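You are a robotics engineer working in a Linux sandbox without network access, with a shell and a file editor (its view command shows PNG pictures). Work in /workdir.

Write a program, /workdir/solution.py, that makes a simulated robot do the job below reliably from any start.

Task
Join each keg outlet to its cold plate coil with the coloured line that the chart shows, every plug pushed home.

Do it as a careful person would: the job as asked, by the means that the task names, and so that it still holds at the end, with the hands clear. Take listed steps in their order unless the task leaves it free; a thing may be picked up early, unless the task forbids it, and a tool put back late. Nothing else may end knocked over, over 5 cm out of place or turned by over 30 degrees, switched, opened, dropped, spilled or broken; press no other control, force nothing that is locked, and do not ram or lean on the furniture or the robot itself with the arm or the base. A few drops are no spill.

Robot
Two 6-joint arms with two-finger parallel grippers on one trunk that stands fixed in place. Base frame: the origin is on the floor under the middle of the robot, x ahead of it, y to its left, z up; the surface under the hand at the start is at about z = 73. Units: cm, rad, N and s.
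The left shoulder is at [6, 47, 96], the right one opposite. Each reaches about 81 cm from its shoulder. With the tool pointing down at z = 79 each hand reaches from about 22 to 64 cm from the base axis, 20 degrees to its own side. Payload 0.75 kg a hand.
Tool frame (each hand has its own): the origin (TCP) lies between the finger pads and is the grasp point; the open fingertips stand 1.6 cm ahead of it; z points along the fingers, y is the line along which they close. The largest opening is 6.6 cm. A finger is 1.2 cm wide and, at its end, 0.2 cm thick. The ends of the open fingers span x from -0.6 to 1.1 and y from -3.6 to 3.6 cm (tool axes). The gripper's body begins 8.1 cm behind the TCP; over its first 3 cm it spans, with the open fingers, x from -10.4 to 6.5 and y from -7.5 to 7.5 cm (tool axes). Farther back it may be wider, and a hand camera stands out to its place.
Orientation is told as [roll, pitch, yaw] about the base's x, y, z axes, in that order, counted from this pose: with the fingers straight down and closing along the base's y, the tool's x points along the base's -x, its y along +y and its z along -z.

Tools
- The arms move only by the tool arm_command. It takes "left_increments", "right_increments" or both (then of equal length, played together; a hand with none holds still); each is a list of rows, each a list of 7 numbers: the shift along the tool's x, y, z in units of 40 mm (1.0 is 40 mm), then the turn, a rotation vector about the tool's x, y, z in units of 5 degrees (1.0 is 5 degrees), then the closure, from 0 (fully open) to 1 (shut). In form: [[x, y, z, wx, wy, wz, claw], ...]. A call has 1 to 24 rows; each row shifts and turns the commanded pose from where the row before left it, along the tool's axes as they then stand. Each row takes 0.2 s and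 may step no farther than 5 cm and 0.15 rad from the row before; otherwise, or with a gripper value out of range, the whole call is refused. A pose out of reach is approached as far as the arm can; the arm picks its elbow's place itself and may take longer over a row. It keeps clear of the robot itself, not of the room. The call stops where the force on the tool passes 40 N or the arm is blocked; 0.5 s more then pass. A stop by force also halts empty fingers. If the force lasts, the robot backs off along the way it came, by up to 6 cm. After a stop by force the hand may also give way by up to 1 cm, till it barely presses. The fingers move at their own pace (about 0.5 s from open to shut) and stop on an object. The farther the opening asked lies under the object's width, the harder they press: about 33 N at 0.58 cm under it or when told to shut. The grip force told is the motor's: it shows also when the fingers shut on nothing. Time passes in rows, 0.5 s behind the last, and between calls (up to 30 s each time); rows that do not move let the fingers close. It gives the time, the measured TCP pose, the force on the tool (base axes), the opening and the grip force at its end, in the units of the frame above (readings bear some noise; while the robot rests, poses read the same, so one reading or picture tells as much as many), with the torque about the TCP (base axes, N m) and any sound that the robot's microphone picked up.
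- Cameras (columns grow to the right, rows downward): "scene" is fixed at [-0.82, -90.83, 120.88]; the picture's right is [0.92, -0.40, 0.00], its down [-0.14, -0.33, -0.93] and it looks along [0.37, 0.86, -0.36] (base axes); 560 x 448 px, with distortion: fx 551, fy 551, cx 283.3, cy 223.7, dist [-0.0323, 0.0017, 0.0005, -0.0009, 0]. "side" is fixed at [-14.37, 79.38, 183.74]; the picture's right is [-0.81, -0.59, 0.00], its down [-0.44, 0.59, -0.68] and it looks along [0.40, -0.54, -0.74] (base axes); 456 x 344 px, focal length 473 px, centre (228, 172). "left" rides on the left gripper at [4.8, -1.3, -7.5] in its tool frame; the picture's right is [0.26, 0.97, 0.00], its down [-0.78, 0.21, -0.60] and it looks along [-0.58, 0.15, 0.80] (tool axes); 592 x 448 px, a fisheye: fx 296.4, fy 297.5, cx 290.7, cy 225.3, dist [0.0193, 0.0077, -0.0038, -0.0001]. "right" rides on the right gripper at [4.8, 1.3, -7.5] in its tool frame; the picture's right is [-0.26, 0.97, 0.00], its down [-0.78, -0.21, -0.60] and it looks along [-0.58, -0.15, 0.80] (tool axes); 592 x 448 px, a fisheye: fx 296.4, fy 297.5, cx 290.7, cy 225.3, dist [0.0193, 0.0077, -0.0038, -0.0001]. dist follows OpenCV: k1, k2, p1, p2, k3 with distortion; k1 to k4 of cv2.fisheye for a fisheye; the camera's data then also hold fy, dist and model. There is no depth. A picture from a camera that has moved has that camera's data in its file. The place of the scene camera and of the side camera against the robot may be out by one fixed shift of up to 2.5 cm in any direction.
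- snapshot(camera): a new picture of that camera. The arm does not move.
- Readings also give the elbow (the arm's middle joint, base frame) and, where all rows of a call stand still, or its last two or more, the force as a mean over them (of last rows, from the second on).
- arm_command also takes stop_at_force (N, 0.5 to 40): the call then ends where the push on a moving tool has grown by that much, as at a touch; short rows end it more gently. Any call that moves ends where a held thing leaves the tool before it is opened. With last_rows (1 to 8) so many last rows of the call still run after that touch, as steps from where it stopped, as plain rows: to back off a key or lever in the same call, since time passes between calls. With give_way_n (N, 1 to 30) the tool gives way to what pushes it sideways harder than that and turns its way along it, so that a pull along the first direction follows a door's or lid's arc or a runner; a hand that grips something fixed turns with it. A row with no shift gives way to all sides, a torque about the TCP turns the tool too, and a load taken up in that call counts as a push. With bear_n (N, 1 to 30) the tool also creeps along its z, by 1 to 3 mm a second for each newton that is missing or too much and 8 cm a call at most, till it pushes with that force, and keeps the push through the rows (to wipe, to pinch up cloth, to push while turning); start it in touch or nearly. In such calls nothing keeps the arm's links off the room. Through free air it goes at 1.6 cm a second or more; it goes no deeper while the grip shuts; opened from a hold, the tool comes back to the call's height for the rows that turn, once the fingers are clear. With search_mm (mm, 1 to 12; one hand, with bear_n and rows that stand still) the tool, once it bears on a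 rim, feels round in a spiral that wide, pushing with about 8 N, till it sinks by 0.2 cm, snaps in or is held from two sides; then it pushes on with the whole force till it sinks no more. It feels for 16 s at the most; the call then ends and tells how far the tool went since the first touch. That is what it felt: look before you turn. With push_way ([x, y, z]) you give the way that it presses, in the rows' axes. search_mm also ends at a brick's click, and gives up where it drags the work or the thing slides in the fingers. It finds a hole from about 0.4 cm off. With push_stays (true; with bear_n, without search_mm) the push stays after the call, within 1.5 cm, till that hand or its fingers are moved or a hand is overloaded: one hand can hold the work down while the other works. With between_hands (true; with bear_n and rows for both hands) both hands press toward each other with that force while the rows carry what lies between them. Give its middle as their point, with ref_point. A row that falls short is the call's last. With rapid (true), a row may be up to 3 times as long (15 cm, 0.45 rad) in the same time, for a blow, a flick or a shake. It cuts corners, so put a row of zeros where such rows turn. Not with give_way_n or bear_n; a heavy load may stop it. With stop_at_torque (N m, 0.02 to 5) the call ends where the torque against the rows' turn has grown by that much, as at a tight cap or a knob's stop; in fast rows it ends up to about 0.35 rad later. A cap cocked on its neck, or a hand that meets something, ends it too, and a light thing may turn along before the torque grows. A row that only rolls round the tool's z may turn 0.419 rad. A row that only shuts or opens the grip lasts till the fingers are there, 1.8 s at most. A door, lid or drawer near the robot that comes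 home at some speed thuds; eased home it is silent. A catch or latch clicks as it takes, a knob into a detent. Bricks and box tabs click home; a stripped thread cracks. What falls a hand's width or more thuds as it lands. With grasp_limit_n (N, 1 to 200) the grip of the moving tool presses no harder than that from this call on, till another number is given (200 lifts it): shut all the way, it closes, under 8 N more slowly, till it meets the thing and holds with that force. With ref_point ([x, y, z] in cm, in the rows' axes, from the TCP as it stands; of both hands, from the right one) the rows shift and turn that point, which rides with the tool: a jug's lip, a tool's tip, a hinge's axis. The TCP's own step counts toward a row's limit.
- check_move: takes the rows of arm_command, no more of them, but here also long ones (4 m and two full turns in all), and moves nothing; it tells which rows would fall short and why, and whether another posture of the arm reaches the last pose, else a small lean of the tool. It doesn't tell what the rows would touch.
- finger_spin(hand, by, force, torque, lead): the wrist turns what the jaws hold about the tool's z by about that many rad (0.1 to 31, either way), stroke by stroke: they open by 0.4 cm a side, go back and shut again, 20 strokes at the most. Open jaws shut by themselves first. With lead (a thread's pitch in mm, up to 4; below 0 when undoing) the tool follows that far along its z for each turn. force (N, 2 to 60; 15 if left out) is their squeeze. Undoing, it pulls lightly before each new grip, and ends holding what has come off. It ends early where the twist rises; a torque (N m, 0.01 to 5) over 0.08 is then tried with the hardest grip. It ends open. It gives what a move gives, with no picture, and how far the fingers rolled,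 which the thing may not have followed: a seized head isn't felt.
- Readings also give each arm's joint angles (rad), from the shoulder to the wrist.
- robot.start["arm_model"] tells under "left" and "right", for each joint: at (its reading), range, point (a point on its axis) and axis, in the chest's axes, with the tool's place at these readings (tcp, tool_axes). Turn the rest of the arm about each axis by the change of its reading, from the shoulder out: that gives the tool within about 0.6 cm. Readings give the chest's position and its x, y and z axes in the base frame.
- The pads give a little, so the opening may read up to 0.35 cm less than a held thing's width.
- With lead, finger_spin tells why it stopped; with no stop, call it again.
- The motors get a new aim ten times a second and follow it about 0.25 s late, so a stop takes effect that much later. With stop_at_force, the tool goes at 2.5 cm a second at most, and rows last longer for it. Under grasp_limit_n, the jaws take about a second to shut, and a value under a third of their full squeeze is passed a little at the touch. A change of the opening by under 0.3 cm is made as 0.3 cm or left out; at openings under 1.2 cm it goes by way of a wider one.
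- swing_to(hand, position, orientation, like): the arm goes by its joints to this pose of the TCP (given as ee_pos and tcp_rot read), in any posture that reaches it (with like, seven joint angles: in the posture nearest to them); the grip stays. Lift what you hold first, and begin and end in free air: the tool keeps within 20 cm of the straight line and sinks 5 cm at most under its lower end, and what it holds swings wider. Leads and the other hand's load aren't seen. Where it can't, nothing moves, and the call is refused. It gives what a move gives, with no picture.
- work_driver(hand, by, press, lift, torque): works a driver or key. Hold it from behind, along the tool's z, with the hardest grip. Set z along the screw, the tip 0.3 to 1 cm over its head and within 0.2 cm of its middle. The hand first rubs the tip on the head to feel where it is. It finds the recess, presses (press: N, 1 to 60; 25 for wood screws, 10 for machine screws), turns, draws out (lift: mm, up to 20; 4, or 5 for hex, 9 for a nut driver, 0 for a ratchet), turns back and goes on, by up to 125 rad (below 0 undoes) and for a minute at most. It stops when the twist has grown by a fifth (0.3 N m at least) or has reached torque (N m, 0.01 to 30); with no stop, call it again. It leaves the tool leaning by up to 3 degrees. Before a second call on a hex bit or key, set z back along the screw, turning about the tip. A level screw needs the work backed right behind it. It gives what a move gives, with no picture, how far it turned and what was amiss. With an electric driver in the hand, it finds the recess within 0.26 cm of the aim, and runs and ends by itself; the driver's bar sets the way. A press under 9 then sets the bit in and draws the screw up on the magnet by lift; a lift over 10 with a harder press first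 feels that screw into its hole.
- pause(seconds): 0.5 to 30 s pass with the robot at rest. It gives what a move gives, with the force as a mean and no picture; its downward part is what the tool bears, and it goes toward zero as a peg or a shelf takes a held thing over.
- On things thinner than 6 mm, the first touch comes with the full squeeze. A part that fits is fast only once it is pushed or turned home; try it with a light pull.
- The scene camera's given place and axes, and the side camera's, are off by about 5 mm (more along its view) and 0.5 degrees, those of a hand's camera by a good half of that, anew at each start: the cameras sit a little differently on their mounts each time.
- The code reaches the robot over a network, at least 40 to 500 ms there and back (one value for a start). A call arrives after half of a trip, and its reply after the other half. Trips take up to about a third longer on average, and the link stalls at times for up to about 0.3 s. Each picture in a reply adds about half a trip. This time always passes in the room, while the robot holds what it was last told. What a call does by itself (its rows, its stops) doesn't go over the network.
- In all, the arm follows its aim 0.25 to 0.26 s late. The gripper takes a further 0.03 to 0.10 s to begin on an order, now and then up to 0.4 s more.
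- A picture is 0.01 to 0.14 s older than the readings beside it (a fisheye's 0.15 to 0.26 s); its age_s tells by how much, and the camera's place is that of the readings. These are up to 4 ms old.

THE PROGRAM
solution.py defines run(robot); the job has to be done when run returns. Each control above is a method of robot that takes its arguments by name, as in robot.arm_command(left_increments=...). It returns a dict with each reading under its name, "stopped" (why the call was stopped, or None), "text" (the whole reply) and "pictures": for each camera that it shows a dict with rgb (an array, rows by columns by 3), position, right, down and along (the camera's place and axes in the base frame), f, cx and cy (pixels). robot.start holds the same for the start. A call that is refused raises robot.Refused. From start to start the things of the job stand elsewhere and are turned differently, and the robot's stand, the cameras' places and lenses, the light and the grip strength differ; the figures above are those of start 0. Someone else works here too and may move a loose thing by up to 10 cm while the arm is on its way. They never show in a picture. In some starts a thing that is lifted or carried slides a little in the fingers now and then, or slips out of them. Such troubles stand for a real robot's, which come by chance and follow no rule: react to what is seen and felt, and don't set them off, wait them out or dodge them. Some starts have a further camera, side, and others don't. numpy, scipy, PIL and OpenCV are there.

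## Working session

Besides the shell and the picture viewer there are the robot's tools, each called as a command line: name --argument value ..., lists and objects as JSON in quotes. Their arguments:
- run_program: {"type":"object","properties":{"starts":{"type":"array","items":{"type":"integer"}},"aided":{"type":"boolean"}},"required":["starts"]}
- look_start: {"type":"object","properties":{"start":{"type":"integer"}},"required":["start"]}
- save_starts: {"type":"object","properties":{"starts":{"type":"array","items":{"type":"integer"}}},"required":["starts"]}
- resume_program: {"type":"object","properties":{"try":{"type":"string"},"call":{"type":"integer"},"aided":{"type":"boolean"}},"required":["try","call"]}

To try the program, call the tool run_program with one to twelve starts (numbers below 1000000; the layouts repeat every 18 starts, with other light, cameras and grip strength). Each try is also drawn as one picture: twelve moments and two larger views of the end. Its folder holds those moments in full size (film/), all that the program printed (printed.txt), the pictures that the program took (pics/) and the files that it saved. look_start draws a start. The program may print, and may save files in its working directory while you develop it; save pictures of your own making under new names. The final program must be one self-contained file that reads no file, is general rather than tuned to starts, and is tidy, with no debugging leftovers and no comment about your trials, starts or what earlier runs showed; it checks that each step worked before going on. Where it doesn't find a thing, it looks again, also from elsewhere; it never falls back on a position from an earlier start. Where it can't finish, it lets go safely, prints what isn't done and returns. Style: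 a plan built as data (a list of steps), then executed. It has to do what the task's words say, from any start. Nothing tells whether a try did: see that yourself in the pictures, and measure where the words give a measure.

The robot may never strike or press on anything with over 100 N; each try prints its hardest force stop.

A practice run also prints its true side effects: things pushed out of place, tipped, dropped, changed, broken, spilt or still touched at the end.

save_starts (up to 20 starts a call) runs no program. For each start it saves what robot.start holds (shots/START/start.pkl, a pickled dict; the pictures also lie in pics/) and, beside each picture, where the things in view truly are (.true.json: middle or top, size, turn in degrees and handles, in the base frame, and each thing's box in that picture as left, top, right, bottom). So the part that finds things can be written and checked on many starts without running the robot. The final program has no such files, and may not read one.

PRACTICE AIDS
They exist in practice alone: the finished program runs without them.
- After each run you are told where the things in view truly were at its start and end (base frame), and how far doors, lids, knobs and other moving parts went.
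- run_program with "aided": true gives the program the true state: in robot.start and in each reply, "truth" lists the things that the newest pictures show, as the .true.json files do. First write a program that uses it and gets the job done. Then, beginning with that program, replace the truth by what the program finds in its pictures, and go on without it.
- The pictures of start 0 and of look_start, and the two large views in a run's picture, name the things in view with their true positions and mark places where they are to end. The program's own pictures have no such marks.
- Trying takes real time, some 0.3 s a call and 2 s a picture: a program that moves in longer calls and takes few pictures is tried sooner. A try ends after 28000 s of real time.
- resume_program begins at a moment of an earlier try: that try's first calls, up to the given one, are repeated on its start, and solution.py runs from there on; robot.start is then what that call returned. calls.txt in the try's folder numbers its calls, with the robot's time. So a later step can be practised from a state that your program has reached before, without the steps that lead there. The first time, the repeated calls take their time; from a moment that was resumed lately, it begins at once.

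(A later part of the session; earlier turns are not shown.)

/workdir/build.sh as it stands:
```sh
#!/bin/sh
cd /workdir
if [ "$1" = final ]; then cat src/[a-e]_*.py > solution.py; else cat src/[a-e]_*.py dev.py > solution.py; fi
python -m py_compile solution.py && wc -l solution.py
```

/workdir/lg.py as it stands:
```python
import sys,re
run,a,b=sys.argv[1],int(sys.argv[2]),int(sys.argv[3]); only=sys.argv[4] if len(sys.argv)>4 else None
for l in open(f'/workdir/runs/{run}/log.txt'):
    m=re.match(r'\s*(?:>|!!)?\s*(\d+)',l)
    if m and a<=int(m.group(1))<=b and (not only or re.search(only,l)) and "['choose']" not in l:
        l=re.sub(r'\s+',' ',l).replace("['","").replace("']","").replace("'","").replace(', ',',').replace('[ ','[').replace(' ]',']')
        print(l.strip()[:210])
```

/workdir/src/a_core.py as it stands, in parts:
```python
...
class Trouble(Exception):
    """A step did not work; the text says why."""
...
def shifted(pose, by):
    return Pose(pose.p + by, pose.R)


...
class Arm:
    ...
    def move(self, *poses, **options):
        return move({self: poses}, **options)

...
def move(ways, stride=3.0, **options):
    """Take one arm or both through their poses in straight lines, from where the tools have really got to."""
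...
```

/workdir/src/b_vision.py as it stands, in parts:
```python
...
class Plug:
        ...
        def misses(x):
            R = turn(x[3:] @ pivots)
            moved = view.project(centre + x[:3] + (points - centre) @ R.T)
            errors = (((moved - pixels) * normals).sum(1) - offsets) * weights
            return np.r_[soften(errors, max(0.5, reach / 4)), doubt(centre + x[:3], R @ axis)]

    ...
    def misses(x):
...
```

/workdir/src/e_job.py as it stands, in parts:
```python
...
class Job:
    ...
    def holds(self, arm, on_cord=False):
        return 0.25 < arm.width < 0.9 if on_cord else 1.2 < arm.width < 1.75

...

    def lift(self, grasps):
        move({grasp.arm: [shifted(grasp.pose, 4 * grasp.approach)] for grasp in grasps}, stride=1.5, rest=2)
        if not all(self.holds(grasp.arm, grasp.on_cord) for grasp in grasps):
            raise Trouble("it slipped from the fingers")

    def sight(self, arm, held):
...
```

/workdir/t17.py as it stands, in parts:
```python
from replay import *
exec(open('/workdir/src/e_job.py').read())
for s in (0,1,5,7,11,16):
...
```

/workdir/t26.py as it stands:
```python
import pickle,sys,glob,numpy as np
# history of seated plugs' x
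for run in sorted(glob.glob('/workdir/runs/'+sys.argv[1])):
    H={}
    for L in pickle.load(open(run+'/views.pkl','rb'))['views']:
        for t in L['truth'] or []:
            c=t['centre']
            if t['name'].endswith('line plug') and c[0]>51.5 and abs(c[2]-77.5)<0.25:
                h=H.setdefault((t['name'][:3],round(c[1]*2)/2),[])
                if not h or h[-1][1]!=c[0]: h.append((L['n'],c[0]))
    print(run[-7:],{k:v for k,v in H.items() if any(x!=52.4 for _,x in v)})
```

```bash
cd /workdir; python st.py '026_*'; python lg.py 026_start111 0 200 | grep -v "find_held\|loose_plugs" | cut -c1-200 | head -120
```

```text
111 |8 blar blal [26 it slipped from th] |46 blar blal~ |86 blal blar   
> 8 choose () -> ((<black L2>,<black R3>),(G(cost 16.6 <black R3> right [29.97 -14.34 74.84] z[-0.11 -0.29 -0.95] open 2.4 cord False direct True black[29.68 -15.13 73.92] ax[-0.34 -0.94 0.] 0.56),G(c
9 807.2 [] l [30.71,31.83,106.54] F [1.5 -1.2 0.7] w 6.6 []
10 809.5 [] r [29.96,-33.39,106.47] F [1.5 0.9 0.9] w 6.6 []
11 814.7 aim_grasp r [30.25,-15.53,82.13] F [-0.2 0. 0.8] w 4.49 []
> 12 near_find (view12) -> black[29.87 -15.24 74.15] ax[-0.31 -0.95 -0.06] 0.60
> 12 aim_grasp () -> G(cost 19.0 <black R3> right [30.11 -14.51 74.84] z[-0.1 -0.29 -0.95] open 2.4 cord False direct True black[29.87 -15.24 74.15] ax[-0.31 -0.95 -0.06] 0.60)
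13 819.0 touch_down r [30.34,-15.31,77.41] F [0.9 0.7 -0.1] w 2.41 []
14 820.2 touch_down r [30.34,-15.43,76.59] F [0.7 -0.5 2.8] w 2.41 [(black,[29.8,-15.8,73.8],90)]
15 821.3 touch_down r [30.49,-15.45,75.96] F [-0.7 -1.2 4.6] w 2.44 [(black,[29.5,-15.8,73.8],90)]
16 822.8 touch_down r [30.73,-15.39,75.57] F [2.2 1. 3.2] w 2.48 [(black,[29.9,-15.9,73.8],90)] ["stopped in row 4 (right hand): the force on the tool changed by as much as was asked; the commanded po
17 824.8 touch_down r [30.69,-15.39,75.52] F [1.6 1. 5.] w 2.51 [(black,[29.8,-15.9,73.8],90)] ["stopped in row 5 (right hand): the force on the tool changed by as much as was asked; the commanded pos
> 17 touch_down () -> 0.67
18 825.9 take r [31.52,-15.52,76.1] F [0.4 0.6 7.6] w 1.65 [(black,[29.4,-16.6,73.8],90)] stopped in row 1 (right hand): the force on the tool passed its limit at 40 N (the readings are from after the
> 18 take () -> black[-0.36 -0. 2.13] ax[-0.94 0. 0.35] 0.00
19 830.7 aim_grasp l [35.61,40.78,81.68] F [0.1 -0.3 0.7] w 4.49 []
> 20 near_find (view20) -> black[34.82 42.52 73.82] ax[-0.24 0.97 -0.02] 0.83
> 20 aim_grasp () -> G(cost 0.0 <black L2> left [35.03 41.67 74.84] z[-0.07 0.3 -0.95] open 3.0 cord False direct True black[34.82 42.52 73.82] ax[-0.24 0.97 -0.02] 0.83)
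21 834.1 touch_down l [35.99,40.51,77.02] F [-0.9 0.4 1.] w 3.0 []
22 835.3 touch_down l [35.88,40.41,76.16] F [-0.6 0.8 0.7] w 3.0 [(black,[36.0,41.9,73.8],90)]
23 836.5 touch_down l [35.83,40.26,75.5] F [-0.8 0.8 1.5] w 3.0 [(black,[36.0,41.9,73.8],90)]
24 838.5 touch_down l [35.76,40.23,74.56] F [-1.5 0. 4.3] w 3.0 [(black,[36.1,41.9,73.8],90)] ["stopped in row 6 (left hand): the force on the tool changed by as much as was asked; the commanded pose 
> 24 touch_down () -> 0.13
25 840.1 take l [35.78,40.27,74.58] F [-1.7 0.5 0.6] w 1.42 [(black,[35.9,41.9,73.8],90)]
> 25 take () -> black[-0.49 -0. 1.38] ax[-0.94 0. 0.33] 0.00
26 841.9 lift l [35.7,40.42,77.83] F [-0. 0.1 -1.3] w 1.42 [(black,[35.8,42.0,77.0],90)]
26 841.9 lift r [31.04,-15.82,78.15] F [5.8 1.5 -2.] w 0.46 []
!! 26 Trouble with the black line: it slipped from the fingers.
27 842.9 put_down l [35.73,40.42,77.86] F [-0.3 -0.1 -1.7] w 1.42 [(black,[35.8,42.0,77.0],90)]
28 845.1 put_down l [36.06,40.35,75.62] F [-0.5 -0.9 1.5] w 1.42 [(black,[36.1,42.0,74.8],89)]
29 846.8 let_go l [36.05,40.34,75.55] F [-1.4 0.7 0.8] w 2.84 [(black,[36.4,41.9,73.8],90)]
30 848.2 let_go l [35.71,40.28,77.29] F [0.7 0.3 -2.1] w 2.84 []
31 849.8 let_go l [36.56,39.43,82.52] F [-0.1 0.1 -1.2] w 2.84 []
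> 31 let_go () -> None
> 31 put_down () -> None
32 854.6 [] l [30.57,31.85,106.26] F [0.1 0.2 -1.3] w 2.84 []
33 855.6 put_down r [30.92,-15.86,78.37] F [4.8 0.5 -1.3] w 0.46 []
34 857.8 put_down r [31.07,-15.57,76.24] F [2.6 -3.2 5.2] w 0.43 [(black,[29.7,-16.7,73.8],92)]
35 860.0 let_go r [31.35,-15.7,76.33] F [1.1 0.1 3.7] w 2.81 [(black,[29.2,-16.5,73.8],91)]
36 861.4 let_go r [30.16,-15.3,77.28] F [-0.7 -0.5 -1.7] w 2.84 []
37 863.2 let_go r [31.64,-14.65,83.22] F [0.3 0.5 -1.1] w 2.84 []
> 37 let_go () -> None
> 37 put_down () -> None
38 868.3 [] r [29.64,-33.53,105.84] F [0.2 0.4 -1.4] w 2.84 []
> 46 choose () -> ((<black L2>,<black R3>),(G(cost 10.4 <black R3> right [29.32 -15.21 74.84] z[-0.11 -0.29 -0.95] open 2.4 cord False direct True black[29.01 -16. 73.91] ax[-0.37 -0.93 -0.] 0.73),G(c
47 886.9 [] l [30.78,31.89,106.56] F [1.4 -1.1 0.8] w 6.6 []
48 889.1 [] r [29.65,-33.43,106.04] F [1.6 1. 0.9] w 6.6 []
49 894.4 aim_grasp r [29.77,-16.06,82.47] F [0.1 0.2 0.7] w 4.49 []
> 50 near_find (view50) -> black[29.01 -16.11 73.72] ax[-0.33 -0.94 -0.01] 0.58
> 50 aim_grasp () -> G(cost 11.2 <black R3> right [29.31 -15.25 74.84] z[-0.1 -0.29 -0.95] open 2.4 cord False direct True black[29.01 -16.11 73.72] ax[-0.33 -0.94 -0.01] 0.58)
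51 899.2 touch_down r [29.36,-16.36,77.27] F [-0.5 -0.7 1.5] w 2.41 [(black,[29.1,-16.5,73.8],91)]
52 900.3 touch_down r [29.37,-16.25,76.53] F [-0.9 -2.5 1.] w 2.41 [(black,[29.1,-16.5,73.8],90)]
53 901.4 touch_down r [29.57,-15.99,76.02] F [-1.4 -1.7 2.] w 2.41 [(black,[29.1,-16.4,74.0],96)]
54 903.1 touch_down r [29.52,-15.94,75.82] F [-2.1 -0.2 5.1] w 2.38 [(black,[29.1,-16.3,74.1],101)] ["stopped in row 3 (right hand): the force on the tool changed by as much as was asked; the commande
55 904.8 touch_down r [29.52,-15.92,75.47] F [1.2 0.8 0.5] w 2.41 [(black,[29.0,-16.2,74.2],102)] ["stopped in row 4 (right hand): the force on the tool changed by as much as was asked; the commanded 
> 55 touch_down () -> 0.62
56 906.4 take r [29.56,-16.0,75.48] F [0.3 0.3 0.1] w 1.42 [(black,[29.2,-16.3,74.1],99)]
> 56 take () -> black[-0.37 0. 1.95] ax[-0.95 -0. 0.31] 0.00
57 911.0 aim_grasp l [36.41,40.02,81.71] F [0.2 -0.4 1.] w 4.49 []
> 58 near_find (view58) -> black[35.01 42.7 73.82] ax[-0.24 0.97 -0.02] 0.86
> 58 aim_grasp () -> G(cost 0.0 <black L2> left [35.22 41.85 74.84] z[-0.07 0.3 -0.95] open 3.0 cord False direct True black[35.01 42.7 73.82] ax[-0.24 0.97 -0.02] 0.86)
59 914.6 touch_down l [36.41,40.52,77.25] F [1.1 -0.8 0.8] w 3.0 []
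60 915.8 touch_down l [36.11,40.73,76.16] F [0.3 0.8 1.2] w 3.0 [(black,[36.2,42.1,73.8],90)]
61 916.9 touch_down l [35.95,40.71,75.38] F [-0.8 1.1 2.] w 3.0 [(black,[36.2,42.1,73.8],90)]
62 918.7 touch_down l [35.86,40.63,74.55] F [-1.6 -0.3 4.9] w 2.97 [(black,[36.2,42.1,73.8],90)] ["stopped in row 5 (left hand): the force on the tool changed by as much as was asked; the commanded po
> 62 touch_down () -> 0.13
63 920.3 take l [35.89,40.63,74.56] F [-0.2 0.4 3.1] w 1.45 [(black,[36.0,42.0,73.8],90)]
> 63 take () -> black[-0.32 -0. 1.31] ax[-0.94 0. 0.33] 0.00
64 922.1 lift l [35.89,40.58,77.98] F [-0.1 -0.2 -2.1] w 1.45 [(black,[36.0,42.0,77.2],90)]
64 922.1 lift r [29.39,-16.17,78.22] F [1.2 1.8 -2.3] w 1.42 [(black,[29.0,-16.5,76.8],100)]
> 64 lift () -> None
> 65 sight () -> (view65,black[-0.31 0.03 1.5] ax[-0.99 0. 0.17] 0.00)
> 66 sight () -> (view66,black[-0.35 -0.07 1.2] ax[-0.94 0.01 0.33] 0.00)
67 924.5 put_down l [35.94,40.56,78.02] F [-0. -0.5 -2.1] w 1.45 [(black,[36.0,41.9,77.2],90)]
68 926.8 put_down l [36.1,40.37,75.57] F [-0.8 0.6 0.2] w 1.45 [(black,[36.2,41.8,74.8],89)]
69 928.4 let_go l [36.11,40.37,75.55] F [-1.4 0.5 1.1] w 2.84 [(black,[36.5,41.6,73.8],90)]
70 929.8 let_go l [35.87,40.45,77.29] F [-0.9 0.5 -1.4] w 2.84 []
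71 931.4 let_go l [36.47,39.42,82.51] F [0.6 0.2 -1.5] w 2.84 []
> 71 let_go () -> None
> 71 put_down () -> None
72 936.2 [] l [30.76,31.46,106.07] F [0.5 -0.1 -1.2] w 2.84 []
> 72 resting_place () -> P[34. -33.16 74.84]
73 950.3 carry r [34.0,-33.38,81.5] F [-0.1 1.1 0.7] w 1.42 [(black,[34.0,-33.8,80.1],98)]
> 73 carry () -> None
74 952.6 lay_down r [33.8,-33.99,77.99] F [-0.3 0.9 0.6] w 1.42 [(black,[33.8,-34.4,76.6],99)]
75 955.0 lay_down r [33.71,-34.17,75.38] F [-0.5 0.1 2.2] w 1.42 [(black,[33.6,-34.5,74.0],97)] ["stopped in row 6 (right hand): the force on the tool changed by as much as was asked; the commanded po
76 956.6 let_go r [33.7,-34.19,75.38] F [0.3 0.3 -0.4] w 2.84 [(black,[33.5,-32.5,73.8],90)]
77 958.0 let_go r [33.4,-34.27,77.48] F [1.5 0.4 -1.9] w 2.84 []
78 959.6 let_go r [33.55,-33.09,82.18] F [0. 0.1 -1.5] w 2.84 []
> 78 let_go () -> None
> 78 lay_down () -> None
> 86 choose () -> ((<black L2>,<black R3>),(G(cost 0.0 <black L2> left [41.25 27.01 74.84] z[0.1 0.29 -0.95] open 3.0 cord False direct True black[41.51 27.82 73.92] ax[0.31 0.95 -0.01] 0.89),G(cost 0
87 980.1 [] l [30.88,31.85,106.67] F [1.5 -1.1 0.6] w 6.6 []
88 982.3 [] r [29.81,-33.62,106.14] F [1.3 0.8 0.5] w 6.6 []
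89 986.1 aim_grasp l [41.58,25.23,81.96] F [0.3 -0.8 1.1] w 4.49 []
> 90 near_find (view90) -> black[41.49 28. 73.83] ax[0.3 0.95 -0.01] 0.93
> 90 aim_grasp () -> G(cost 0.0 <black L2> left [41.23 27.16 74.84] z[0.09 0.29 -0.95] open 3.0 cord False direct True black[41.49 28. 73.83] ax[0.3 0.95 -0.01] 0.93)
91 989.9 touch_down l [41.51,25.58,77.09] F [0. -0.1 1.2] w 3.0 []
92 991.0 touch_down l [41.32,25.89,76.04] F [-2.2 1.4 0.8] w 3.0 [(black,[42.4,27.2,73.8],90)]
93 992.1 touch_down l [41.83,25.56,75.58] F [-2.2 1.2 1.1] w 3.0 [(black,[42.4,27.2,73.8],90)]
94 994.2 touch_down l [41.89,25.45,74.63] F [-1.6 0.4 3.3] w 3.0 [(black,[42.4,27.2,73.8],90)] ["stopped in row 6 (left hand): the force on the tool changed by as much as was asked; the commanded pose
> 94 touch_down () -> 0.15
95 995.8 take l [41.89,25.44,74.64] F [-0.1 0.2 0.3] w 1.45 [(black,[42.7,27.1,73.8],90)]
> 95 take () -> black[-0.44 0. 1.37] ax[-0.95 -0. 0.32] 0.00
96 1000.5 aim_grasp r [33.68,-31.8,82.14] F [0.3 0.1 0.9] w 4.49 []
> 97 near_find (view97) -> black[33.77 -32.07 73.82] ax[-0.01 -1. -0.02] 0.82
> 97 aim_grasp () -> G(cost 0.0 <black R3> right [33.78 -31.2 74.84] z[-0. -0.31 -0.95] open 3.0 cord False direct True black[33.77 -32.07 73.82] ax[-0.01 -1. -0.02] 0.82)
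98 1003.9 touch_down r [33.69,-32.14,77.47] F [-0.5 -0.3 1.6] w 3.0 []
99 1005.1 touch_down r [33.66,-32.14,76.67] F [0.1 -0.1 0.6] w 3.0 [(black,[33.5,-32.5,73.8],90)]
100 1006.3 touch_down r [33.59,-31.97,75.79] F [0.5 -0.4 1.1] w 3.0 [(black,[33.5,-32.5,73.8],90)]
101 1008.1 touch_down r [33.33,-32.17,74.92] F [-0.4 0.5 2.4] w 3.0 [(black,[33.5,-32.5,73.8],90)] ["stopped in row 5 (right hand): the force on the tool changed by as much as was asked; the commanded
> 101 touch_down () -> 0.09
102 1009.7 take r [33.32,-32.2,74.94] F [-0.7 -0.4 0.] w 1.45 [(black,[33.2,-32.6,73.8],90)]
> 102 take () -> black[-0.36 0. 1.3] ax[-0.94 -0. 0.34] 0.00
103 1011.5 lift l [41.63,25.4,77.89] F [2.1 -2.4 -1.8] w 1.45 [(black,[42.4,27.1,77.0],90)]
103 1011.5 lift r [33.32,-32.16,78.3] F [0.1 1.1 -2.] w 1.45 [(black,[33.3,-32.6,77.2],90)]
> 103 lift () -> None
> 104 sight () -> (view104,black[-0.44 -0.06 1.22] ax[-0.95 -0. 0.32] 0.00)
> 105 sight () -> (view105,black[-0.43 0.03 1.19] ax[-0.95 -0.01 0.32] 0.00)
106 1026.3 carry l [44.14,8.61,80.54] F [0.9 0.1 1.1] w 1.45 [(black,[45.7,9.7,79.3],91)]
106 1026.3 carry r [45.01,-24.83,80.08] F [0. 0.4 0.9] w 1.45 [(black,[45.6,-24.4,79.2],91)]
```

```bash
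cd /workdir
python - <<'E'
def rep(a,b):
    global s
    assert s.count(a)==1,a
    s=s.replace(a,b)
p='/workdir/src/e_job.py'; s=open(p).read()
rep('''    def lift(self, grasps):
        move({grasp.arm: [shifted(grasp.pose, 4 * grasp.approach)] for grasp in grasps}, stride=1.5, rest=2)
        if not all(self.holds(grasp.arm, grasp.on_cord) for grasp in grasps):
            raise Trouble("it slipped from the fingers")
''','''    def check_grips(self, grasps):
        for grasp in grasps:
            if not self.holds(grasp.arm, grasp.on_cord):
                grasp.step.misses.append(grasp)
                raise Trouble("it slipped from the fingers")

    def lift(self, grasps):
        move({grasp.arm: [shifted(grasp.pose, 4 * grasp.approach)] for grasp in grasps}, stride=1.5, rest=2)
        self.check_grips(grasps)
''')
rep('''        if not all(self.holds(grasp.arm, grasp.on_cord) for grasp in grasps):
            raise Trouble("it slipped from the fingers")
        if not arrived:''','''        self.check_grips(grasps)
        if not arrived:''')
open(p,'w').write(s)
E
./build.sh
```

```text
1806 solution.py
```

run_program --starts '[112,113,114,115,116,117,119,120,121,126,129,147]' --aided true

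```text
start 112: the program ran to its end; ended at 930 s after 532 calls; force stops 0; side effects: none; picture: runs/027_start112/film.png
truly, at the start (base frame, cm): green beer line middle [34.9, -7.6, 73.4]; green line plug middle [35.2, 22.8, 73.8], turned -120.0 degrees; green line plug middle [35.2, -38.0, 73.8], turned 180.0 degrees; orange beer line middle [32.4, 2.0, 73.6]; orange line plug middle [38.0, 31.9, 73.9], turned -31.0 degrees; orange line plug middle [26.6, -27.9, 73.8], turned 170.0 degrees; black beer line middle [47.5, -1.6, 73.4]; black line plug middle [48.8, 28.8, 73.8], turned -3.0 degrees; black line plug middle [46.1, -32.0, 73.8], turned 177.0 degrees; yellow beer line middle [28.9, 0.0, 73.4]; yellow line plug middle [28.3, 30.3, 73.8], turned 155.0 degrees; yellow line plug middle [31.0, -30.4, 73.8], turned 1.0 degrees; blue beer line middle [41.1, -4.0, 73.4]; blue line plug middle [40.4, 26.4, 73.8], turned -178.0 degrees; blue line plug middle [41.8, -34.4, 73.8], turned -179.0 degrees
truly, at the end (base frame, cm): green beer line middle [38.6, 2.2, 75.6]; green line plug middle [52.4, 19.5, 77.5], turned -91.0 degrees; green line plug middle [52.4, -14.5, 77.5], turned -91.0 degrees; orange beer line middle [37.4, 3.5, 75.5]; orange line plug middle [52.4, 14.5, 77.5], turned -95.0 degrees; orange line plug middle [52.4, -9.5, 77.5], turned -87.0 degrees; black beer line middle [38.7, -7.9, 75.0]; black line plug middle [52.4, 9.5, 77.5], turned -81.0 degrees; black line plug middle [52.4, -24.5, 77.5], turned 90.0 degrees; yellow beer line middle [37.3, -7.5, 75.6]; yellow line plug middle [52.4, 4.5, 77.5], turned -90.0 degrees; yellow line plug middle [52.4, -19.5, 77.5], turned 136.0 degrees; blue beer line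 middle [37.9, -15.5, 75.1]; blue line plug middle [52.4, -0.5, 77.5], turned -89.0 degrees; blue line plug middle [52.4, -29.5, 77.5], turned 95.0 degrees
532 All ten plugs are home.
done 10 tries [2, 2, 1, 1, 2, 1, 1, 1, 1, 1] cpu 51

start 113: the program ran to its end; ended at 1129 s after 606 calls; force stops 0; side effects: none; picture: runs/027_start113/film.png
truly, at the start (base frame, cm): green beer line middle [35.7, -7.2, 73.4]; green line plug middle [35.8, 23.2, 73.8], turned 0.0 degrees; green line plug middle [35.6, -37.6, 73.8], turned 180.0 degrees; orange beer line middle [24.6, -3.9, 73.4]; orange line plug middle [25.3, 26.5, 73.8], turned 178.0 degrees; orange line plug middle [23.9, -34.2, 73.8], turned -1.0 degrees; black beer line middle [47.9, -1.8, 73.6]; black line plug middle [49.4, 28.3, 73.8], turned 0.0 degrees; black line plug middle [51.6, -31.1, 73.8], turned -160.0 degrees; yellow beer line middle [28.7, 6.9, 73.4]; yellow line plug middle [29.5, 37.3, 73.8], turned 178.0 degrees; yellow line plug middle [28.0, -23.5, 73.8], turned -1.0 degrees; blue beer line middle [47.2, -9.9, 73.8]; blue line plug middle [51.9, 20.0, 73.8], turned 167.0 degrees; blue line plug middle [47.9, -40.0, 73.8], turned 8.0 degrees
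truly, at the end (base frame, cm): green beer line middle [38.7, 2.1, 75.3]; green line plug middle [52.4, 19.5, 77.5], turned 85.0 degrees; green line plug middle [52.4, -14.5, 77.5], turned 104.0 degrees; orange beer line middle [37.3, 2.1, 75.4]; orange line plug middle [52.4, 14.5, 77.5], turned -89.0 degrees; orange line plug middle [52.4, -9.5, 77.5], turned -93.0 degrees; black beer line middle [38.7, -7.9, 75.0]; black line plug middle [52.4, 9.5, 77.5], turned -86.0 degrees; black line plug middle [52.4, -24.5, 77.5], turned -94.0 degrees; yellow beer line middle [37.3, -7.7, 75.3]; yellow line plug middle [52.4, 4.5, 77.5], turned -90.0 degrees; yellow line plug middle [52.4, -19.5, 77.5], turned 103.0 degrees; blue beer line middle [38.3, -14.8, 75.7]; blue line plug middle [52.4, -0.5, 77.5], turned 91.0 degrees; blue line plug middle [52.4, -29.5, 77.5], turned 89.0 degrees
606 All ten plugs are home.
done 10 tries [1, 1, 2, 3, 1, 1, 1, 1, 2, 3] cpu 64

start 114: the program ran to its end; ended at 1024 s after 529 calls; force stops 0; side effects: none; picture: runs/027_start114/film.png
truly, at the start (base frame, cm): green beer line middle [32.4, 0.1, 73.4]; green line plug middle [30.8, 30.4, 73.8], turned 8.0 degrees; green line plug middle [37.0, -29.8, 73.8], turned -170.0 degrees; orange beer line middle [31.5, -19.8, 73.4]; orange line plug middle [25.2, 9.9, 73.8], turned 178.0 degrees; orange line plug middle [38.1, -49.5, 73.8], turned 10.0 degrees; black beer line middle [49.5, -18.8, 73.4]; black line plug middle [47.8, 11.6, 73.8], turned 3.0 degrees; black line plug middle [51.2, -49.1, 73.8], turned -177.0 degrees; yellow beer line middle [32.8, -8.0, 73.6]; yellow line plug middle [35.5, 22.1, 73.8], turned -178.0 degrees; yellow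 line plug middle [30.4, -38.1, 73.8], turned 0.0 degrees; blue beer line middle [41.7, -7.5, 73.4]; blue line plug middle [41.8, 22.9, 73.8], turned -180.0 degrees; blue line plug middle [41.7, -37.9, 73.8], turned 180.0 degrees
truly, at the end (base frame, cm): green beer line middle [40.2, -1.7, 75.2]; green line plug middle [52.4, 14.5, 77.5], turned 86.0 degrees; green line plug middle [52.4, -19.5, 77.5], turned -109.0 degrees; orange beer line middle [38.6, -6.9, 75.7]; orange line plug middle [52.4, 9.5, 77.5], turned -92.0 degrees; orange line plug middle [52.4, -14.5, 77.5], turned -87.0 degrees; black beer line middle [38.8, -13.0, 74.9]; black line plug middle [52.4, 4.5, 77.5], turned 84.0 degrees; black line plug middle [52.4, -29.5, 77.5], turned 136.0 degrees; yellow beer line middle [38.8, -10.3, 75.7]; yellow line plug middle [52.4, -0.5, 77.5], turned -91.0 degrees; yellow line plug middle [52.4, -24.5, 77.5], turned 86.0 degrees; blue beer line middle [37.9, -20.3, 75.1]; blue line plug middle [52.4, -5.5, 77.5], turned 84.0 degrees; blue line plug middle [52.4, -34.5, 77.5], turned 91.0 degrees
529 All ten plugs are home.
done 10 tries [1, 1, 2, 1, 1, 1, 2, 2, 1, 1] cpu 52

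start 115: the program ran to its end; ended at 1260 s after 659 calls; force stops 0; side effects: none; picture: runs/027_start115/film.png
truly, at the start (base frame, cm): green beer line middle [34.2, 12.6, 73.4]; green line plug middle [34.3, 42.7, 73.8], turned -173.0 degrees; green line plug middle [32.2, -17.5, 73.8], turned 180.0 degrees; orange beer line middle [25.2, 3.2, 73.4]; orange line plug middle [23.8, 33.6, 73.8], turned -178.0 degrees; orange line plug middle [26.6, -27.1, 73.8], turned 3.0 degrees; black beer line middle [48.8, 14.5, 73.5]; black line plug middle [46.3, 44.8, 73.8], turned -176.0 degrees; black line plug middle [51.3, -15.8, 73.8], turned 3.0 degrees; yellow beer line middle [36.5, -6.2, 73.5]; yellow line plug middle [26.7, 21.9, 73.8], turned 28.0 degrees; yellow line plug middle [37.9, -36.2, 73.8], turned 174.0 degrees; blue beer line middle [48.8, 2.5, 73.6]; blue line plug middle [45.8, 32.6, 73.8], turned 6.0 degrees; blue line plug middle [51.0, -27.8, 73.8], turned -175.0 degrees; line chart middle [77.6, 28.7, 86.3], turned -90.0 degrees
truly, at the end (base frame, cm): green beer line middle [38.6, 12.3, 75.3]; green line plug middle [52.4, 29.5, 77.5], turned -66.0 degrees; green line plug middle [52.4, -4.5, 77.5], turned -93.0 degrees; orange beer line middle [37.5, 11.9, 75.4]; orange line plug middle [52.4, 24.5, 77.5], turned -93.0 degrees; orange line plug middle [52.4, 0.5, 77.5], turned -92.0 degrees; black beer line middle [39.6, 3.9, 75.3]; black line plug middle [52.4, 19.5, 77.5], turned 90.0 degrees; black line plug middle [52.4, -14.5, 77.5], turned -90.0 degrees; yellow beer line middle [37.4, 2.2, 75.0]; yellow line plug middle [52.4, 14.5, 77.5], turned -14.0 degrees; yellow line plug middle [52.4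, -9.5, 77.5], turned -139.0 degrees; blue beer line middle [38.4, -5.9, 75.2]; blue line plug middle [52.4, 9.5, 77.5], turned 89.0 degrees; blue line plug middle [52.4, -19.5, 77.5], turned 94.0 degrees
47 Trouble with the black line: the fingers closed to 0.0 cm.
87 Trouble with the blue line: there is no room for the fingers.
226 Trouble with the blue line: something lies under the fingers.
659 All ten plugs are home.
done 10 tries [1, 3, 3, 2, 1, 1, 1, 1, 3, 2] cpu 65

start 116: the program ran to its end; ended at 1091 s after 634 calls; force stops 0; side effects: none; picture: runs/027_start116/film.png
truly, at the start (base frame, cm): green beer line middle [32.1, 4.7, 73.4]; green line plug middle [30.0, 34.8, 73.8], turned -169.0 degrees; green line plug middle [32.9, -25.4, 73.8], turned -172.0 degrees; orange beer line middle [23.4, -6.8, 73.4]; orange line plug middle [24.0, 23.6, 73.8], turned 175.0 degrees; orange line plug middle [23.1, -37.2, 73.8], turned 0.0 degrees; black beer line middle [48.6, -9.4, 73.4]; black line plug middle [47.9, 21.0, 73.8], turned 1.0 degrees; black line plug middle [49.4, -39.8, 73.8], turned -179.0 degrees; yellow beer line middle [36.3, -14.4, 73.5]; yellow line plug middle [25.6, 13.2, 73.8], turned -132.0 degrees; yellow line plug middle [37.5, -44.2, 73.8], turned -8.0 degrees; blue beer line middle [43.8, 5.3, 73.4]; blue line plug middle [41.4, 35.6, 73.8], turned -175.0 degrees; blue line plug middle [46.2, -25.0, 73.8], turned -176.0 degrees
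truly, at the end (base frame, cm): green beer line middle [38.7, 2.2, 75.4]; green line plug middle [52.4, 19.5, 77.5], turned 82.0 degrees; green line plug middle [52.4, -14.5, 77.5], turned 92.0 degrees; orange beer line middle [37.4, 2.2, 75.4]; orange line plug middle [52.4, 14.5, 77.5], turned 91.0 degrees; orange line plug middle [52.4, -9.5, 77.5], turned 86.0 degrees; black beer line middle [38.7, -7.6, 75.0]; black line plug middle [52.4, 9.5, 77.5], turned -74.0 degrees; black line plug middle [52.4, -24.5, 77.5], turned 89.0 degrees; yellow beer line middle [37.3, -7.5, 75.3]; yellow line plug middle [52.4, 4.5, 77.5], turned -90.0 degrees; yellow line plug middle [52.4, -19.5, 77.5], turned -90.0 degrees; blue beer line middle [38.2, -14.5, 75.4]; blue line plug middle [52.4, -0.5, 77.5], turned -90.0 degrees; blue line plug middle [52.4, -29.5, 77.5], turned 92.0 degrees
634 All ten plugs are home.
done 10 tries [2, 2, 1, 2, 2, 2, 1, 1, 2, 2] cpu 57

start 117: the program ran to its end; ended at 1055 s after 586 calls; force stops 0; side effects: none; picture: runs/027_start117/film.png
truly, at the start (base frame, cm): green beer line middle [42.3, 2.5, 73.4]; green line plug middle [42.2, 32.2, 73.8], turned -169.0 degrees; green line plug middle [32.3, -25.5, 73.8], turned -34.0 degrees; orange beer line middle [26.8, -13.0, 73.4]; orange line plug middle [27.4, 17.4, 73.8], turned 179.0 degrees; orange line plug middle [26.2, -43.3, 73.8], turned -1.0 degrees; black beer line middle [48.5, -2.6, 73.4]; black line plug middle [47.8, 27.6, 73.8], turned 3.0 degrees; black line plug middle [46.9, -32.9, 73.8], turned 175.0 degrees; yellow beer line middle [32.9, -0.1, 73.4]; yellow line plug middle [35.9, 30.2, 73.8], turned 174.0 degrees; yellow line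 plug middle [30.0, -30.3, 73.8], turned -4.0 degrees; blue beer line middle [43.9, -8.8, 73.7]; blue line plug middle [37.8, 21.0, 73.9], turned 6.0 degrees; blue line plug middle [51.5, -38.2, 73.8], turned -163.0 degrees
truly, at the end (base frame, cm): green beer line middle [38.7, 2.0, 75.3]; green line plug middle [52.4, 19.5, 77.5], turned 88.0 degrees; green line plug middle [52.4, -14.5, 77.5], turned 91.0 degrees; orange beer line middle [37.3, 2.3, 75.4]; orange line plug middle [52.4, 14.5, 77.5], turned -89.0 degrees; orange line plug middle [52.4, -9.5, 77.5], turned 90.0 degrees; black beer line middle [38.8, -8.4, 75.2]; black line plug middle [52.4, 9.5, 77.5], turned 89.0 degrees; black line plug middle [52.4, -24.5, 77.5], turned -94.0 degrees; yellow beer line middle [37.3, -7.6, 75.4]; yellow line plug middle [52.4, 4.5, 77.5], turned -89.0 degrees; yellow line plug middle [52.4, -19.5, 77.5], turned -91.0 degrees; blue beer line middle [38.5, -13.6, 75.6]; blue line plug middle [52.4, -0.5, 77.5], turned 93.0 degrees; blue line plug middle [52.4, -29.5, 77.5], turned -89.0 degrees
586 All ten plugs are home.
done 10 tries [1, 2, 1, 2, 2, 2, 1, 2, 1, 1] cpu 53

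start 119: the program ran to its end; ended at 1233 s after 647 calls; force stops 0; side effects: none; picture: runs/027_start119/film.png
truly, at the start (base frame, cm): green beer line middle [30.5, 8.9, 73.5]; green line plug middle [29.8, 39.1, 73.8], turned 5.0 degrees; green line plug middle [33.1, -21.1, 73.8], turned -169.0 degrees; orange beer line middle [27.1, -7.9, 73.4]; orange line plug middle [26.2, 22.6, 73.8], turned -179.0 degrees; orange line plug middle [27.9, -38.2, 73.8], turned 2.0 degrees; black beer line middle [46.0, -8.3, 73.4]; black line plug middle [47.4, 22.0, 73.8], turned -3.0 degrees; black line plug middle [44.7, -38.7, 73.8], turned 177.0 degrees; yellow beer line middle [29.6, 3.0, 73.5]; yellow line plug middle [28.7, 33.5, 73.8], turned 179.0 degrees; yellow line plug middle [31.2, -27.3, 73.8], turned 2.0 degrees; blue beer line middle [42.9, 3.8, 73.5]; blue line plug middle [38.2, 33.9, 73.8], turned 8.0 degrees; blue line plug middle [50.2, -25.6, 73.8], turned -113.0 degrees
truly, at the end (base frame, cm): green beer line middle [39.8, 5.4, 75.4]; green line plug middle [52.4, 24.5, 77.5], turned 89.0 degrees; green line plug middle [52.4, -9.5, 77.5], turned 93.0 degrees; orange beer line middle [37.3, 7.5, 75.3]; orange line plug middle [52.4, 19.5, 77.5], turned -83.0 degrees; orange line plug middle [52.4, -4.5, 77.5], turned -93.0 degrees; black beer line middle [38.7, -2.9, 75.1]; black line plug middle [52.4, 14.5, 77.5], turned 59.0 degrees; black line plug middle [52.4, -19.5, 77.5], turned -100.0 degrees; yellow beer line middle [38.1, -4.4, 75.5]; yellow line plug middle [52.4, 9.5, 77.5], turned -89.0 degrees; yellow line plug middle [52.4, -14.5, 77.5], turned -88.0 degrees; blue beer line middle [38.0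, -10.3, 75.0]; blue line plug middle [52.4, 4.5, 77.5], turned -85.0 degrees; blue line plug middle [52.4, -24.5, 77.5], turned -133.0 degrees
187 Trouble with the black line: it slipped from the fingers.
647 All ten plugs are home.
done 10 tries [1, 2, 3, 4, 1, 1, 1, 2, 1, 1] cpu 59

start 120: the program ran to its end; ended at 1249 s after 597 calls; force stops 0; side effects: none; picture: runs/027_start120/film.png
truly, at the start (base frame, cm): green beer line middle [46.7, 3.1, 73.4]; green line plug middle [46.9, 33.5, 73.8], turned 0.0 degrees; green line plug middle [46.5, -27.3, 73.8], turned 178.0 degrees; orange beer line middle [29.6, -10.8, 73.4]; orange line plug middle [34.2, 19.2, 73.8], turned 161.0 degrees; orange line plug middle [29.0, -41.1, 73.8], turned 180.0 degrees; black beer line middle [49.6, -10.7, 73.4]; black line plug middle [48.3, 19.7, 73.8], turned 8.0 degrees; black line plug middle [51.1, -41.0, 73.8], turned -180.0 degrees; yellow beer line middle [27.9, -0.7, 73.6]; yellow line plug middle [24.8, 29.5, 73.8], turned -168.0 degrees; yellow line plug middle [33.0, -30.6, 73.9], turned 0.0 degrees; blue beer line middle [42.1, -8.2, 73.4]; blue line plug middle [37.8, 21.9, 73.8], turned -172.0 degrees; blue line plug middle [46.5, -38.3, 73.8], turned -172.0 degrees
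truly, at the end (base frame, cm): green beer line middle [39.0, 3.7, 75.1]; green line plug middle [52.4, 19.5, 77.5], turned -90.0 degrees; green line plug middle [52.4, -14.5, 77.5], turned -90.0 degrees; orange beer line middle [37.3, 2.1, 75.4]; orange line plug middle [52.4, 14.5, 77.5], turned 87.0 degrees; orange line plug middle [52.4, -9.5, 77.5], turned 96.0 degrees; black beer line middle [38.7, -7.3, 75.4]; black line plug middle [52.4, 9.5, 77.5], turned -91.0 degrees; black line plug middle [52.4, -24.5, 77.5], turned -90.0 degrees; yellow beer line middle [37.3, -7.7, 75.4]; yellow line plug middle [52.4, 4.5, 77.5], turned -91.0 degrees; yellow line plug middle [52.4, -19.5, 77.5], turned -93.0 degrees; blue beer line middle [37.9, -15.4, 75.2]; blue line plug middle [52.4, -0.5, 77.5], turned -90.0 degrees; blue line plug middle [52.4, -29.5, 77.5], turned 88.0 degrees
597 All ten plugs are home.
done 10 tries [3, 2, 1, 2, 1, 1, 1, 1, 2, 1] cpu 55

start 121: the program ran to its end; ended at 1572 s after 732 calls; force stops 0; side effects: none; picture: runs/027_start121/film.png
truly, at the start (base frame, cm): green beer line middle [40.0, -16.3, 73.6]; green line plug middle [23.3, 6.9, 73.8], turned 33.0 degrees; green line plug middle [45.8, -45.4, 73.8], turned -177.0 degrees; orange beer line middle [29.8, 4.6, 73.4]; orange line plug middle [33.5, 34.8, 73.8], turned 173.0 degrees; orange line plug middle [26.1, -25.5, 73.8], turned -6.0 degrees; black beer line middle [49.7, -13.2, 73.4]; black line plug middle [48.2, 17.0, 73.8], turned -173.0 degrees; black line plug middle [52.7, -43.1, 73.8], turned -167.0 degrees; yellow beer line middle [34.6, 8.0, 73.4]; yellow line plug middle [38.9, 38.1, 73.8], turned 171.0 degrees; yellow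 line plug middle [30.2, -22.0, 73.8], turned -6.0 degrees; blue beer line middle [41.1, 2.9, 73.4]; blue line plug middle [44.3, 33.1, 73.8], turned -4.0 degrees; blue line plug middle [37.1, -27.2, 73.8], turned 174.0 degrees
truly, at the end (base frame, cm): green beer line middle [38.8, 2.6, 75.5]; green line plug middle [52.4, 19.5, 77.5], turned 91.0 degrees; green line plug middle [52.4, -14.5, 77.5], turned 88.0 degrees; orange beer line middle [37.4, 1.7, 75.5]; orange line plug middle [52.4, 14.5, 77.5], turned 83.0 degrees; orange line plug middle [52.4, -9.5, 77.5], turned -92.0 degrees; black beer line middle [38.8, -8.1, 75.0]; black line plug middle [52.4, 9.5, 77.5], turned -88.0 degrees; black line plug middle [52.4, -24.5, 77.5], turned -91.0 degrees; yellow beer line middle [37.3, -7.7, 75.3]; yellow line plug middle [52.4, 4.5, 77.5], turned -89.0 degrees; yellow line plug middle [52.4, -19.5, 77.5], turned -91.0 degrees; blue beer line middle [38.0, -15.1, 75.1]; blue line plug middle [52.4, -0.5, 77.5], turned -90.0 degrees; blue line plug middle [52.4, -29.5, 77.5], turned -95.0 degrees
85 Trouble with the black line: something lies under the fingers.
186 Trouble with the black line: it slipped from the fingers.
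732 All ten plugs are home.
done 10 tries [4, 6, 1, 1, 2, 2, 1, 2, 1, 1] cpu 67

start 126: the program ran to its end; ended at 1421 s after 667 calls; force stops 0; side effects: none; picture: runs/027_start126/film.png
truly, at the start (base frame, cm): green beer line middle [34.9, -8.5, 73.4]; green line plug middle [40.8, 21.1, 73.8], turned -23.0 degrees; green line plug middle [34.3, -38.8, 73.8], turned 180.0 degrees; orange beer line middle [30.6, 2.2, 73.5]; orange line plug middle [34.3, 32.3, 73.8], turned 178.0 degrees; orange line plug middle [22.9, -27.1, 73.8], turned -21.0 degrees; black beer line middle [48.7, 3.4, 73.4]; black line plug middle [54.9, 33.1, 73.8], turned 173.0 degrees; black line plug middle [44.2, -26.5, 73.8], turned 174.0 degrees; yellow beer line middle [29.8, -6.3, 73.4]; yellow line plug middle [29.8, 24.0, 73.9], turned -158.0 degrees; yellow line plug middle [31.9, -36.5, 73.9], turned -27.0 degrees; blue beer line middle [51.0, -13.6, 73.5]; blue line plug middle [45.0, 15.5, 73.8], turned -143.0 degrees; blue line plug middle [51.2, -43.9, 73.8], turned -1.0 degrees
truly, at the end (base frame, cm): green beer line middle [38.6, 2.0, 75.5]; green line plug middle [52.4, 19.5, 77.5], turned -86.0 degrees; green line plug middle [52.4, -14.5, 77.5], turned 124.0 degrees; orange beer line middle [37.5, 3.0, 75.8]; orange line plug middle [52.4, 14.5, 77.5], turned 90.0 degrees; orange line plug middle [52.4, -9.5, 77.5], turned 91.0 degrees; black beer line middle [38.9, -8.1, 75.2]; black line plug middle [52.4, 9.5, 77.5], turned -74.0 degrees; black line plug middle [52.4, -24.5, 77.5], turned -116.0 degrees; yellow beer line middle [37.4, -6.5, 75.9]; yellow line plug middle [52.4, 4.5, 77.5], turned 90.0 degrees; yellow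 line plug middle [52.4, -19.5, 77.5], turned 89.0 degrees; blue beer line middle [38.6, -12.9, 75.3]; blue line plug middle [52.4, -0.5, 77.5], turned 90.0 degrees; blue line plug middle [52.4, -29.5, 77.5], turned 89.0 degrees
189 Trouble with the blue line: the fingers closed to 0.5 cm.
667 All ten plugs are home.
done 10 tries [2, 1, 4, 2, 1, 1, 2, 2, 1, 1] cpu 68

start 129: the program ran to its end; ended at 1147 s after 636 calls; force stops 0; side effects: none; picture: runs/027_start129/film.png
truly, at the start (base frame, cm): green beer line middle [34.6, -8.4, 73.5]; green line plug middle [35.7, 21.8, 73.8], turned -1.0 degrees; green line plug middle [33.6, -38.7, 73.8], turned 179.0 degrees; orange beer line middle [26.4, -3.8, 73.4]; orange line plug middle [26.8, 26.6, 73.8], turned 179.0 degrees; orange line plug middle [26.0, -34.2, 73.8], turned 0.0 degrees; black beer line middle [35.0, 4.8, 73.7]; black line plug middle [33.0, 35.1, 73.8], turned -178.0 degrees; black line plug middle [39.0, -25.2, 73.8], turned 12.0 degrees; yellow beer line middle [30.8, -8.8, 73.4]; yellow line plug middle [31.3, 21.6, 73.8], turned 179.0 degrees; yellow line plug middle [30.3, -39.2, 73.8], turned -1.0 degrees; blue beer line middle [42.5, -7.8, 73.4]; blue line plug middle [46.1, 22.4, 73.8], turned 173.0 degrees; blue line plug middle [38.9, -38.0, 73.8], turned 173.0 degrees
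truly, at the end (base frame, cm): green beer line middle [39.1, 0.8, 75.6]; green line plug middle [52.4, 19.5, 77.5], turned -91.0 degrees; green line plug middle [52.4, -14.5, 77.5], turned -89.0 degrees; orange beer line middle [37.3, 2.3, 75.6]; orange line plug middle [52.4, 14.5, 77.5], turned -90.0 degrees; orange line plug middle [52.4, -9.5, 77.5], turned -93.0 degrees; black beer line middle [39.0, -6.0, 75.0]; black line plug middle [52.4, 9.5, 77.5], turned 90.0 degrees; black line plug middle [52.4, -24.5, 77.5], turned 90.0 degrees; yellow beer line middle [37.3, -7.5, 75.3]; yellow line plug middle [52.4, 4.5, 77.5], turned -72.0 degrees; yellow line plug middle [52.4, -19.5, 77.5], turned 97.0 degrees; blue beer line middle [38.2, -14.8, 75.4]; blue line plug middle [52.4, -0.5, 77.5], turned -90.0 degrees; blue line plug middle [52.4, -29.5, 77.5], turned -101.0 degrees
87 Trouble with the blue line: there is no room for the fingers.
636 All ten plugs are home.
done 10 tries [3, 3, 1, 1, 2, 1, 1, 1, 3, 3] cpu 56

start 147: the program ran to its end; ended at 1267 s after 596 calls; force stops 0; side effects: none; picture: runs/027_start147/film.png
truly, at the start (base frame, cm): green beer line middle [34.6, -8.4, 73.5]; green line plug middle [35.7, 21.8, 73.8], turned -1.0 degrees; green line plug middle [33.6, -38.7, 73.8], turned 179.0 degrees; orange beer line middle [26.4, -3.8, 73.4]; orange line plug middle [26.8, 26.6, 73.8], turned 179.0 degrees; orange line plug middle [26.0, -34.2, 73.8], turned 0.0 degrees; black beer line middle [35.0, 4.8, 73.7]; black line plug middle [33.0, 35.1, 73.8], turned -178.0 degrees; black line plug middle [39.0, -25.2, 73.8], turned 12.0 degrees; yellow beer line middle [30.8, -8.8, 73.4]; yellow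 line plug middle [31.3, 21.6, 73.8], turned 179.0 degrees; yellow line plug middle [30.3, -39.2, 73.8], turned -1.0 degrees; blue beer line middle [42.5, -7.8, 73.4]; blue line plug middle [46.1, 22.4, 73.8], turned 173.0 degrees; blue line plug middle [38.9, -38.0, 73.8], turned 173.0 degrees; line chart middle [76.0, 16.7, 86.3], turned -92.0 degrees
truly, at the end (base frame, cm): green beer line middle [39.1, 0.6, 75.4]; green line plug middle [52.4, 19.5, 77.5], turned -88.0 degrees; green line plug middle [52.4, -14.5, 77.5], turned -89.0 degrees; orange beer line middle [37.4, 1.9, 75.3]; orange line plug middle [52.4, 14.5, 77.5], turned 109.0 degrees; orange line plug middle [52.4, -9.5, 77.5], turned 114.0 degrees; black beer line middle [38.9, -6.7, 75.1]; black line plug middle [52.4, 9.5, 77.5], turned 86.0 degrees; black line plug middle [52.4, -24.5, 77.5], turned 91.0 degrees; yellow beer line middle [38.1, -7.3, 75.5]; yellow line plug middle [52.4, 4.5, 77.5], turned -83.0 degrees; yellow line plug middle [52.4, -19.5, 77.5], turned -91.0 degrees; blue beer line middle [38.2, -14.9, 75.3]; blue line plug middle [52.4, -0.5, 77.5], turned -89.0 degrees; blue line plug middle [52.4, -29.5, 77.5], turned -93.0 degrees
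93 Trouble with the blue line: it slipped from the fingers.
596 All ten plugs are home.
done 10 tries [3, 3, 2, 2, 2, 1, 1, 1, 1, 1] cpu 53
```

```bash
cd /workdir; python st.py '027_*'; python t26.py '027_*'
```

```text
112 |37 blal blar~ |76 blar blal |158 blul blur |245 oral orar |328 grelc~ |353 grel grer |435 yell yelr   
113 |37 blari~ |68 blal blar~ |106 blul blur |189 blal blar |269 grel grer |352 yell yelr |438 orari~ |467 oral orar~ |509 oral orar   
114 |37 blal blar |115 bluli~ |139 blur |184 blur |234 oral orar~ |274 grer grel |349 oral orar |430 yell yelr   
115 |37 blari [47 the fingers closed] |59 bluri~ |83 [87 there is no room f] |96 blal |147 blari~ |171 blar |217 blul [226 something lies und] |238 blul blur |318 yell yelr |399 grer grel |488 orali~ |516 oral orar~ |557 orar oral F 505let:13  
116 |37 blar blal~ |76 blal blar |157 bluri~ |181 blul blur |262 yell yelr~ |302 yell yelrxR |400 grel grer |487 orali~ |516 orari~ |542 oral orar F 504let:11  
117 |37 bluri~ |61 blul blur |150 blari~ |174 blal blar |258 grer grel~ |299 grel grer |382 yelrc~ |410 yell yelr |492 oral orar   
119 |37 bluri~ |61 blul blurxR |161 blal blar SLIP187 [187 it slipped from th] |199 blal blar~ |238 blal blar~ |302 blar |351 grer grel |436 yelrc~ |461 yell yelr |547 oral orar   
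120 |37 blalc~ |61 blar blal~ |101 blal blar |184 grerc~ |208 grel grer |290 blul blur |377 oral orar |465 yelli~ |494 yell yelr   
121 |37 blal blar~ |76 blar [85 something lies und] |97 blarc~ |121 blalc~ |145 blarc~ |169 blal blar SLIP186 SLIP186 [186 it slipped from th] |204 blar blal |287 grel grer~ |328 blul blurxR |425 grel grer |505 yelrc~ |534 yell yelrxR |636 orar oral F 318let:11  
126 |37 blali~ |61 blal blar |144 blurc~ |181 blul [189 the fingers closed] |203 blur blul~ |244 blul blurxxRR |358 grer grel |440 orari~ |467 oralc~ |491 oral orar |572 yell yelr   
129 |37 blul blur~ |76 blul [87 there is no room f] |102 blul blur |185 blal blar |261 grelc~ |285 grel grer |368 yell yelr |453 oral orar~ |497 orar oral~ |538 oral orar   
147 |37 blul blur~ |76 blul blur SLIP93 SLIP93 [93 it slipped from th] |111 blur blul |194 blar blal~ |234 blal blar |312 grelc~ |337 yell yelr |418 grel grer |499 orar oral F 326let:17  
tart112 {}
tart113 {}
tart114 {}
tart115 {}
tart116 {}
tart117 {}
tart119 {('blu', 4.5): [(106, 51.7), (124, 52.4)]}
tart120 {}
tart121 {('blu', -0.5): [(372, 52.0), (390, 52.4)], ('yel', 4.5): [(581, 51.9), (599, 52.4)]}
tart126 {('blu', -0.5): [(289, 51.9), (304, 52.1), (321, 52.4)]}
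tart129 {}
tart147 {}
```

```bash
cd /workdir; python st.py '019_*' '020_*' '021_*' '018_*' 2>/dev/null | grep OFF | cut -c1-620; ls runs | grep -E '^0(18|19|20|21)' | tr '\n' ' '
```

```text
2 |37 |83~ |107 |151 |195~ |223 |272~ |296 |340 |384 |433 [438 the plug is not wh] |487 |574 |657~ THUD677 |721~ |783~ THUD804 |815~ |884 [893 the fingers closed] |945 POP964~ |1006~ |1030 |1113~ [1131 the left arm was h] |1178 [1188 the fingers closed] |1239 [1249 the fingers closed] |1300 [1313 the fingers closed] |1364 [1374 the fingers closed] F 960lay:10 961lay:11 OFF {('yel', 841)}
2 |45~ |71 F 59let:11 OFF {('yel', 2)}
33 |37 |81 |130 |175 |222~ |246 |291~ POP307 [307 the left arm was h] |341 |389~ |417 |462 |508 |559~ |588x THUD638~ |683 [683 no way to take its] |729 [729 no way to take its] |775 [775 no way to take its] |821 [821 no way to take its] |867 [867 no way to take its] |913 [913 no way to take its] |959 [959 no way to take its] |1005 [1005 no way to take its] |1051 [1051 no way to take its] |1097 [1097 no way to take its] |1143 [1143 no way to take its] |1189 [1189 no way to take its] |1235 [1235 no way to take its] |128 F 301lay:23 302lay:25 303lay:10 305let:13 306let:23 OFF {('ora', 631)}
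34 |37 |81~ |106xR |170 |214 |258 |303 |350 |438 |526~ |591 |672~ |735~ |798 [808 the fingers closed] |859~ |922 [936 the fingers closed] |987 [1000 the fingers closed] |1051 [1065 the fingers closed] |1116 [1130 the fingers closed] |1181 [1195 the fingers closed] |1246 [1261 the fingers closed] |1312 [1316 there is no room f] |1364 [1381 the fingers closed] F 1263let:12 OFF {('ora', 365)}
018_start3 018_start5 019_start1 019_start2 019_start4 019_start5 019_start6 019_start8 020_start2 021_start19 021_start20 021_start25 021_start27 021_start28 021_start29 021_start30 021_start31 021_start32 021_start33 021_start34 021_start35 
```

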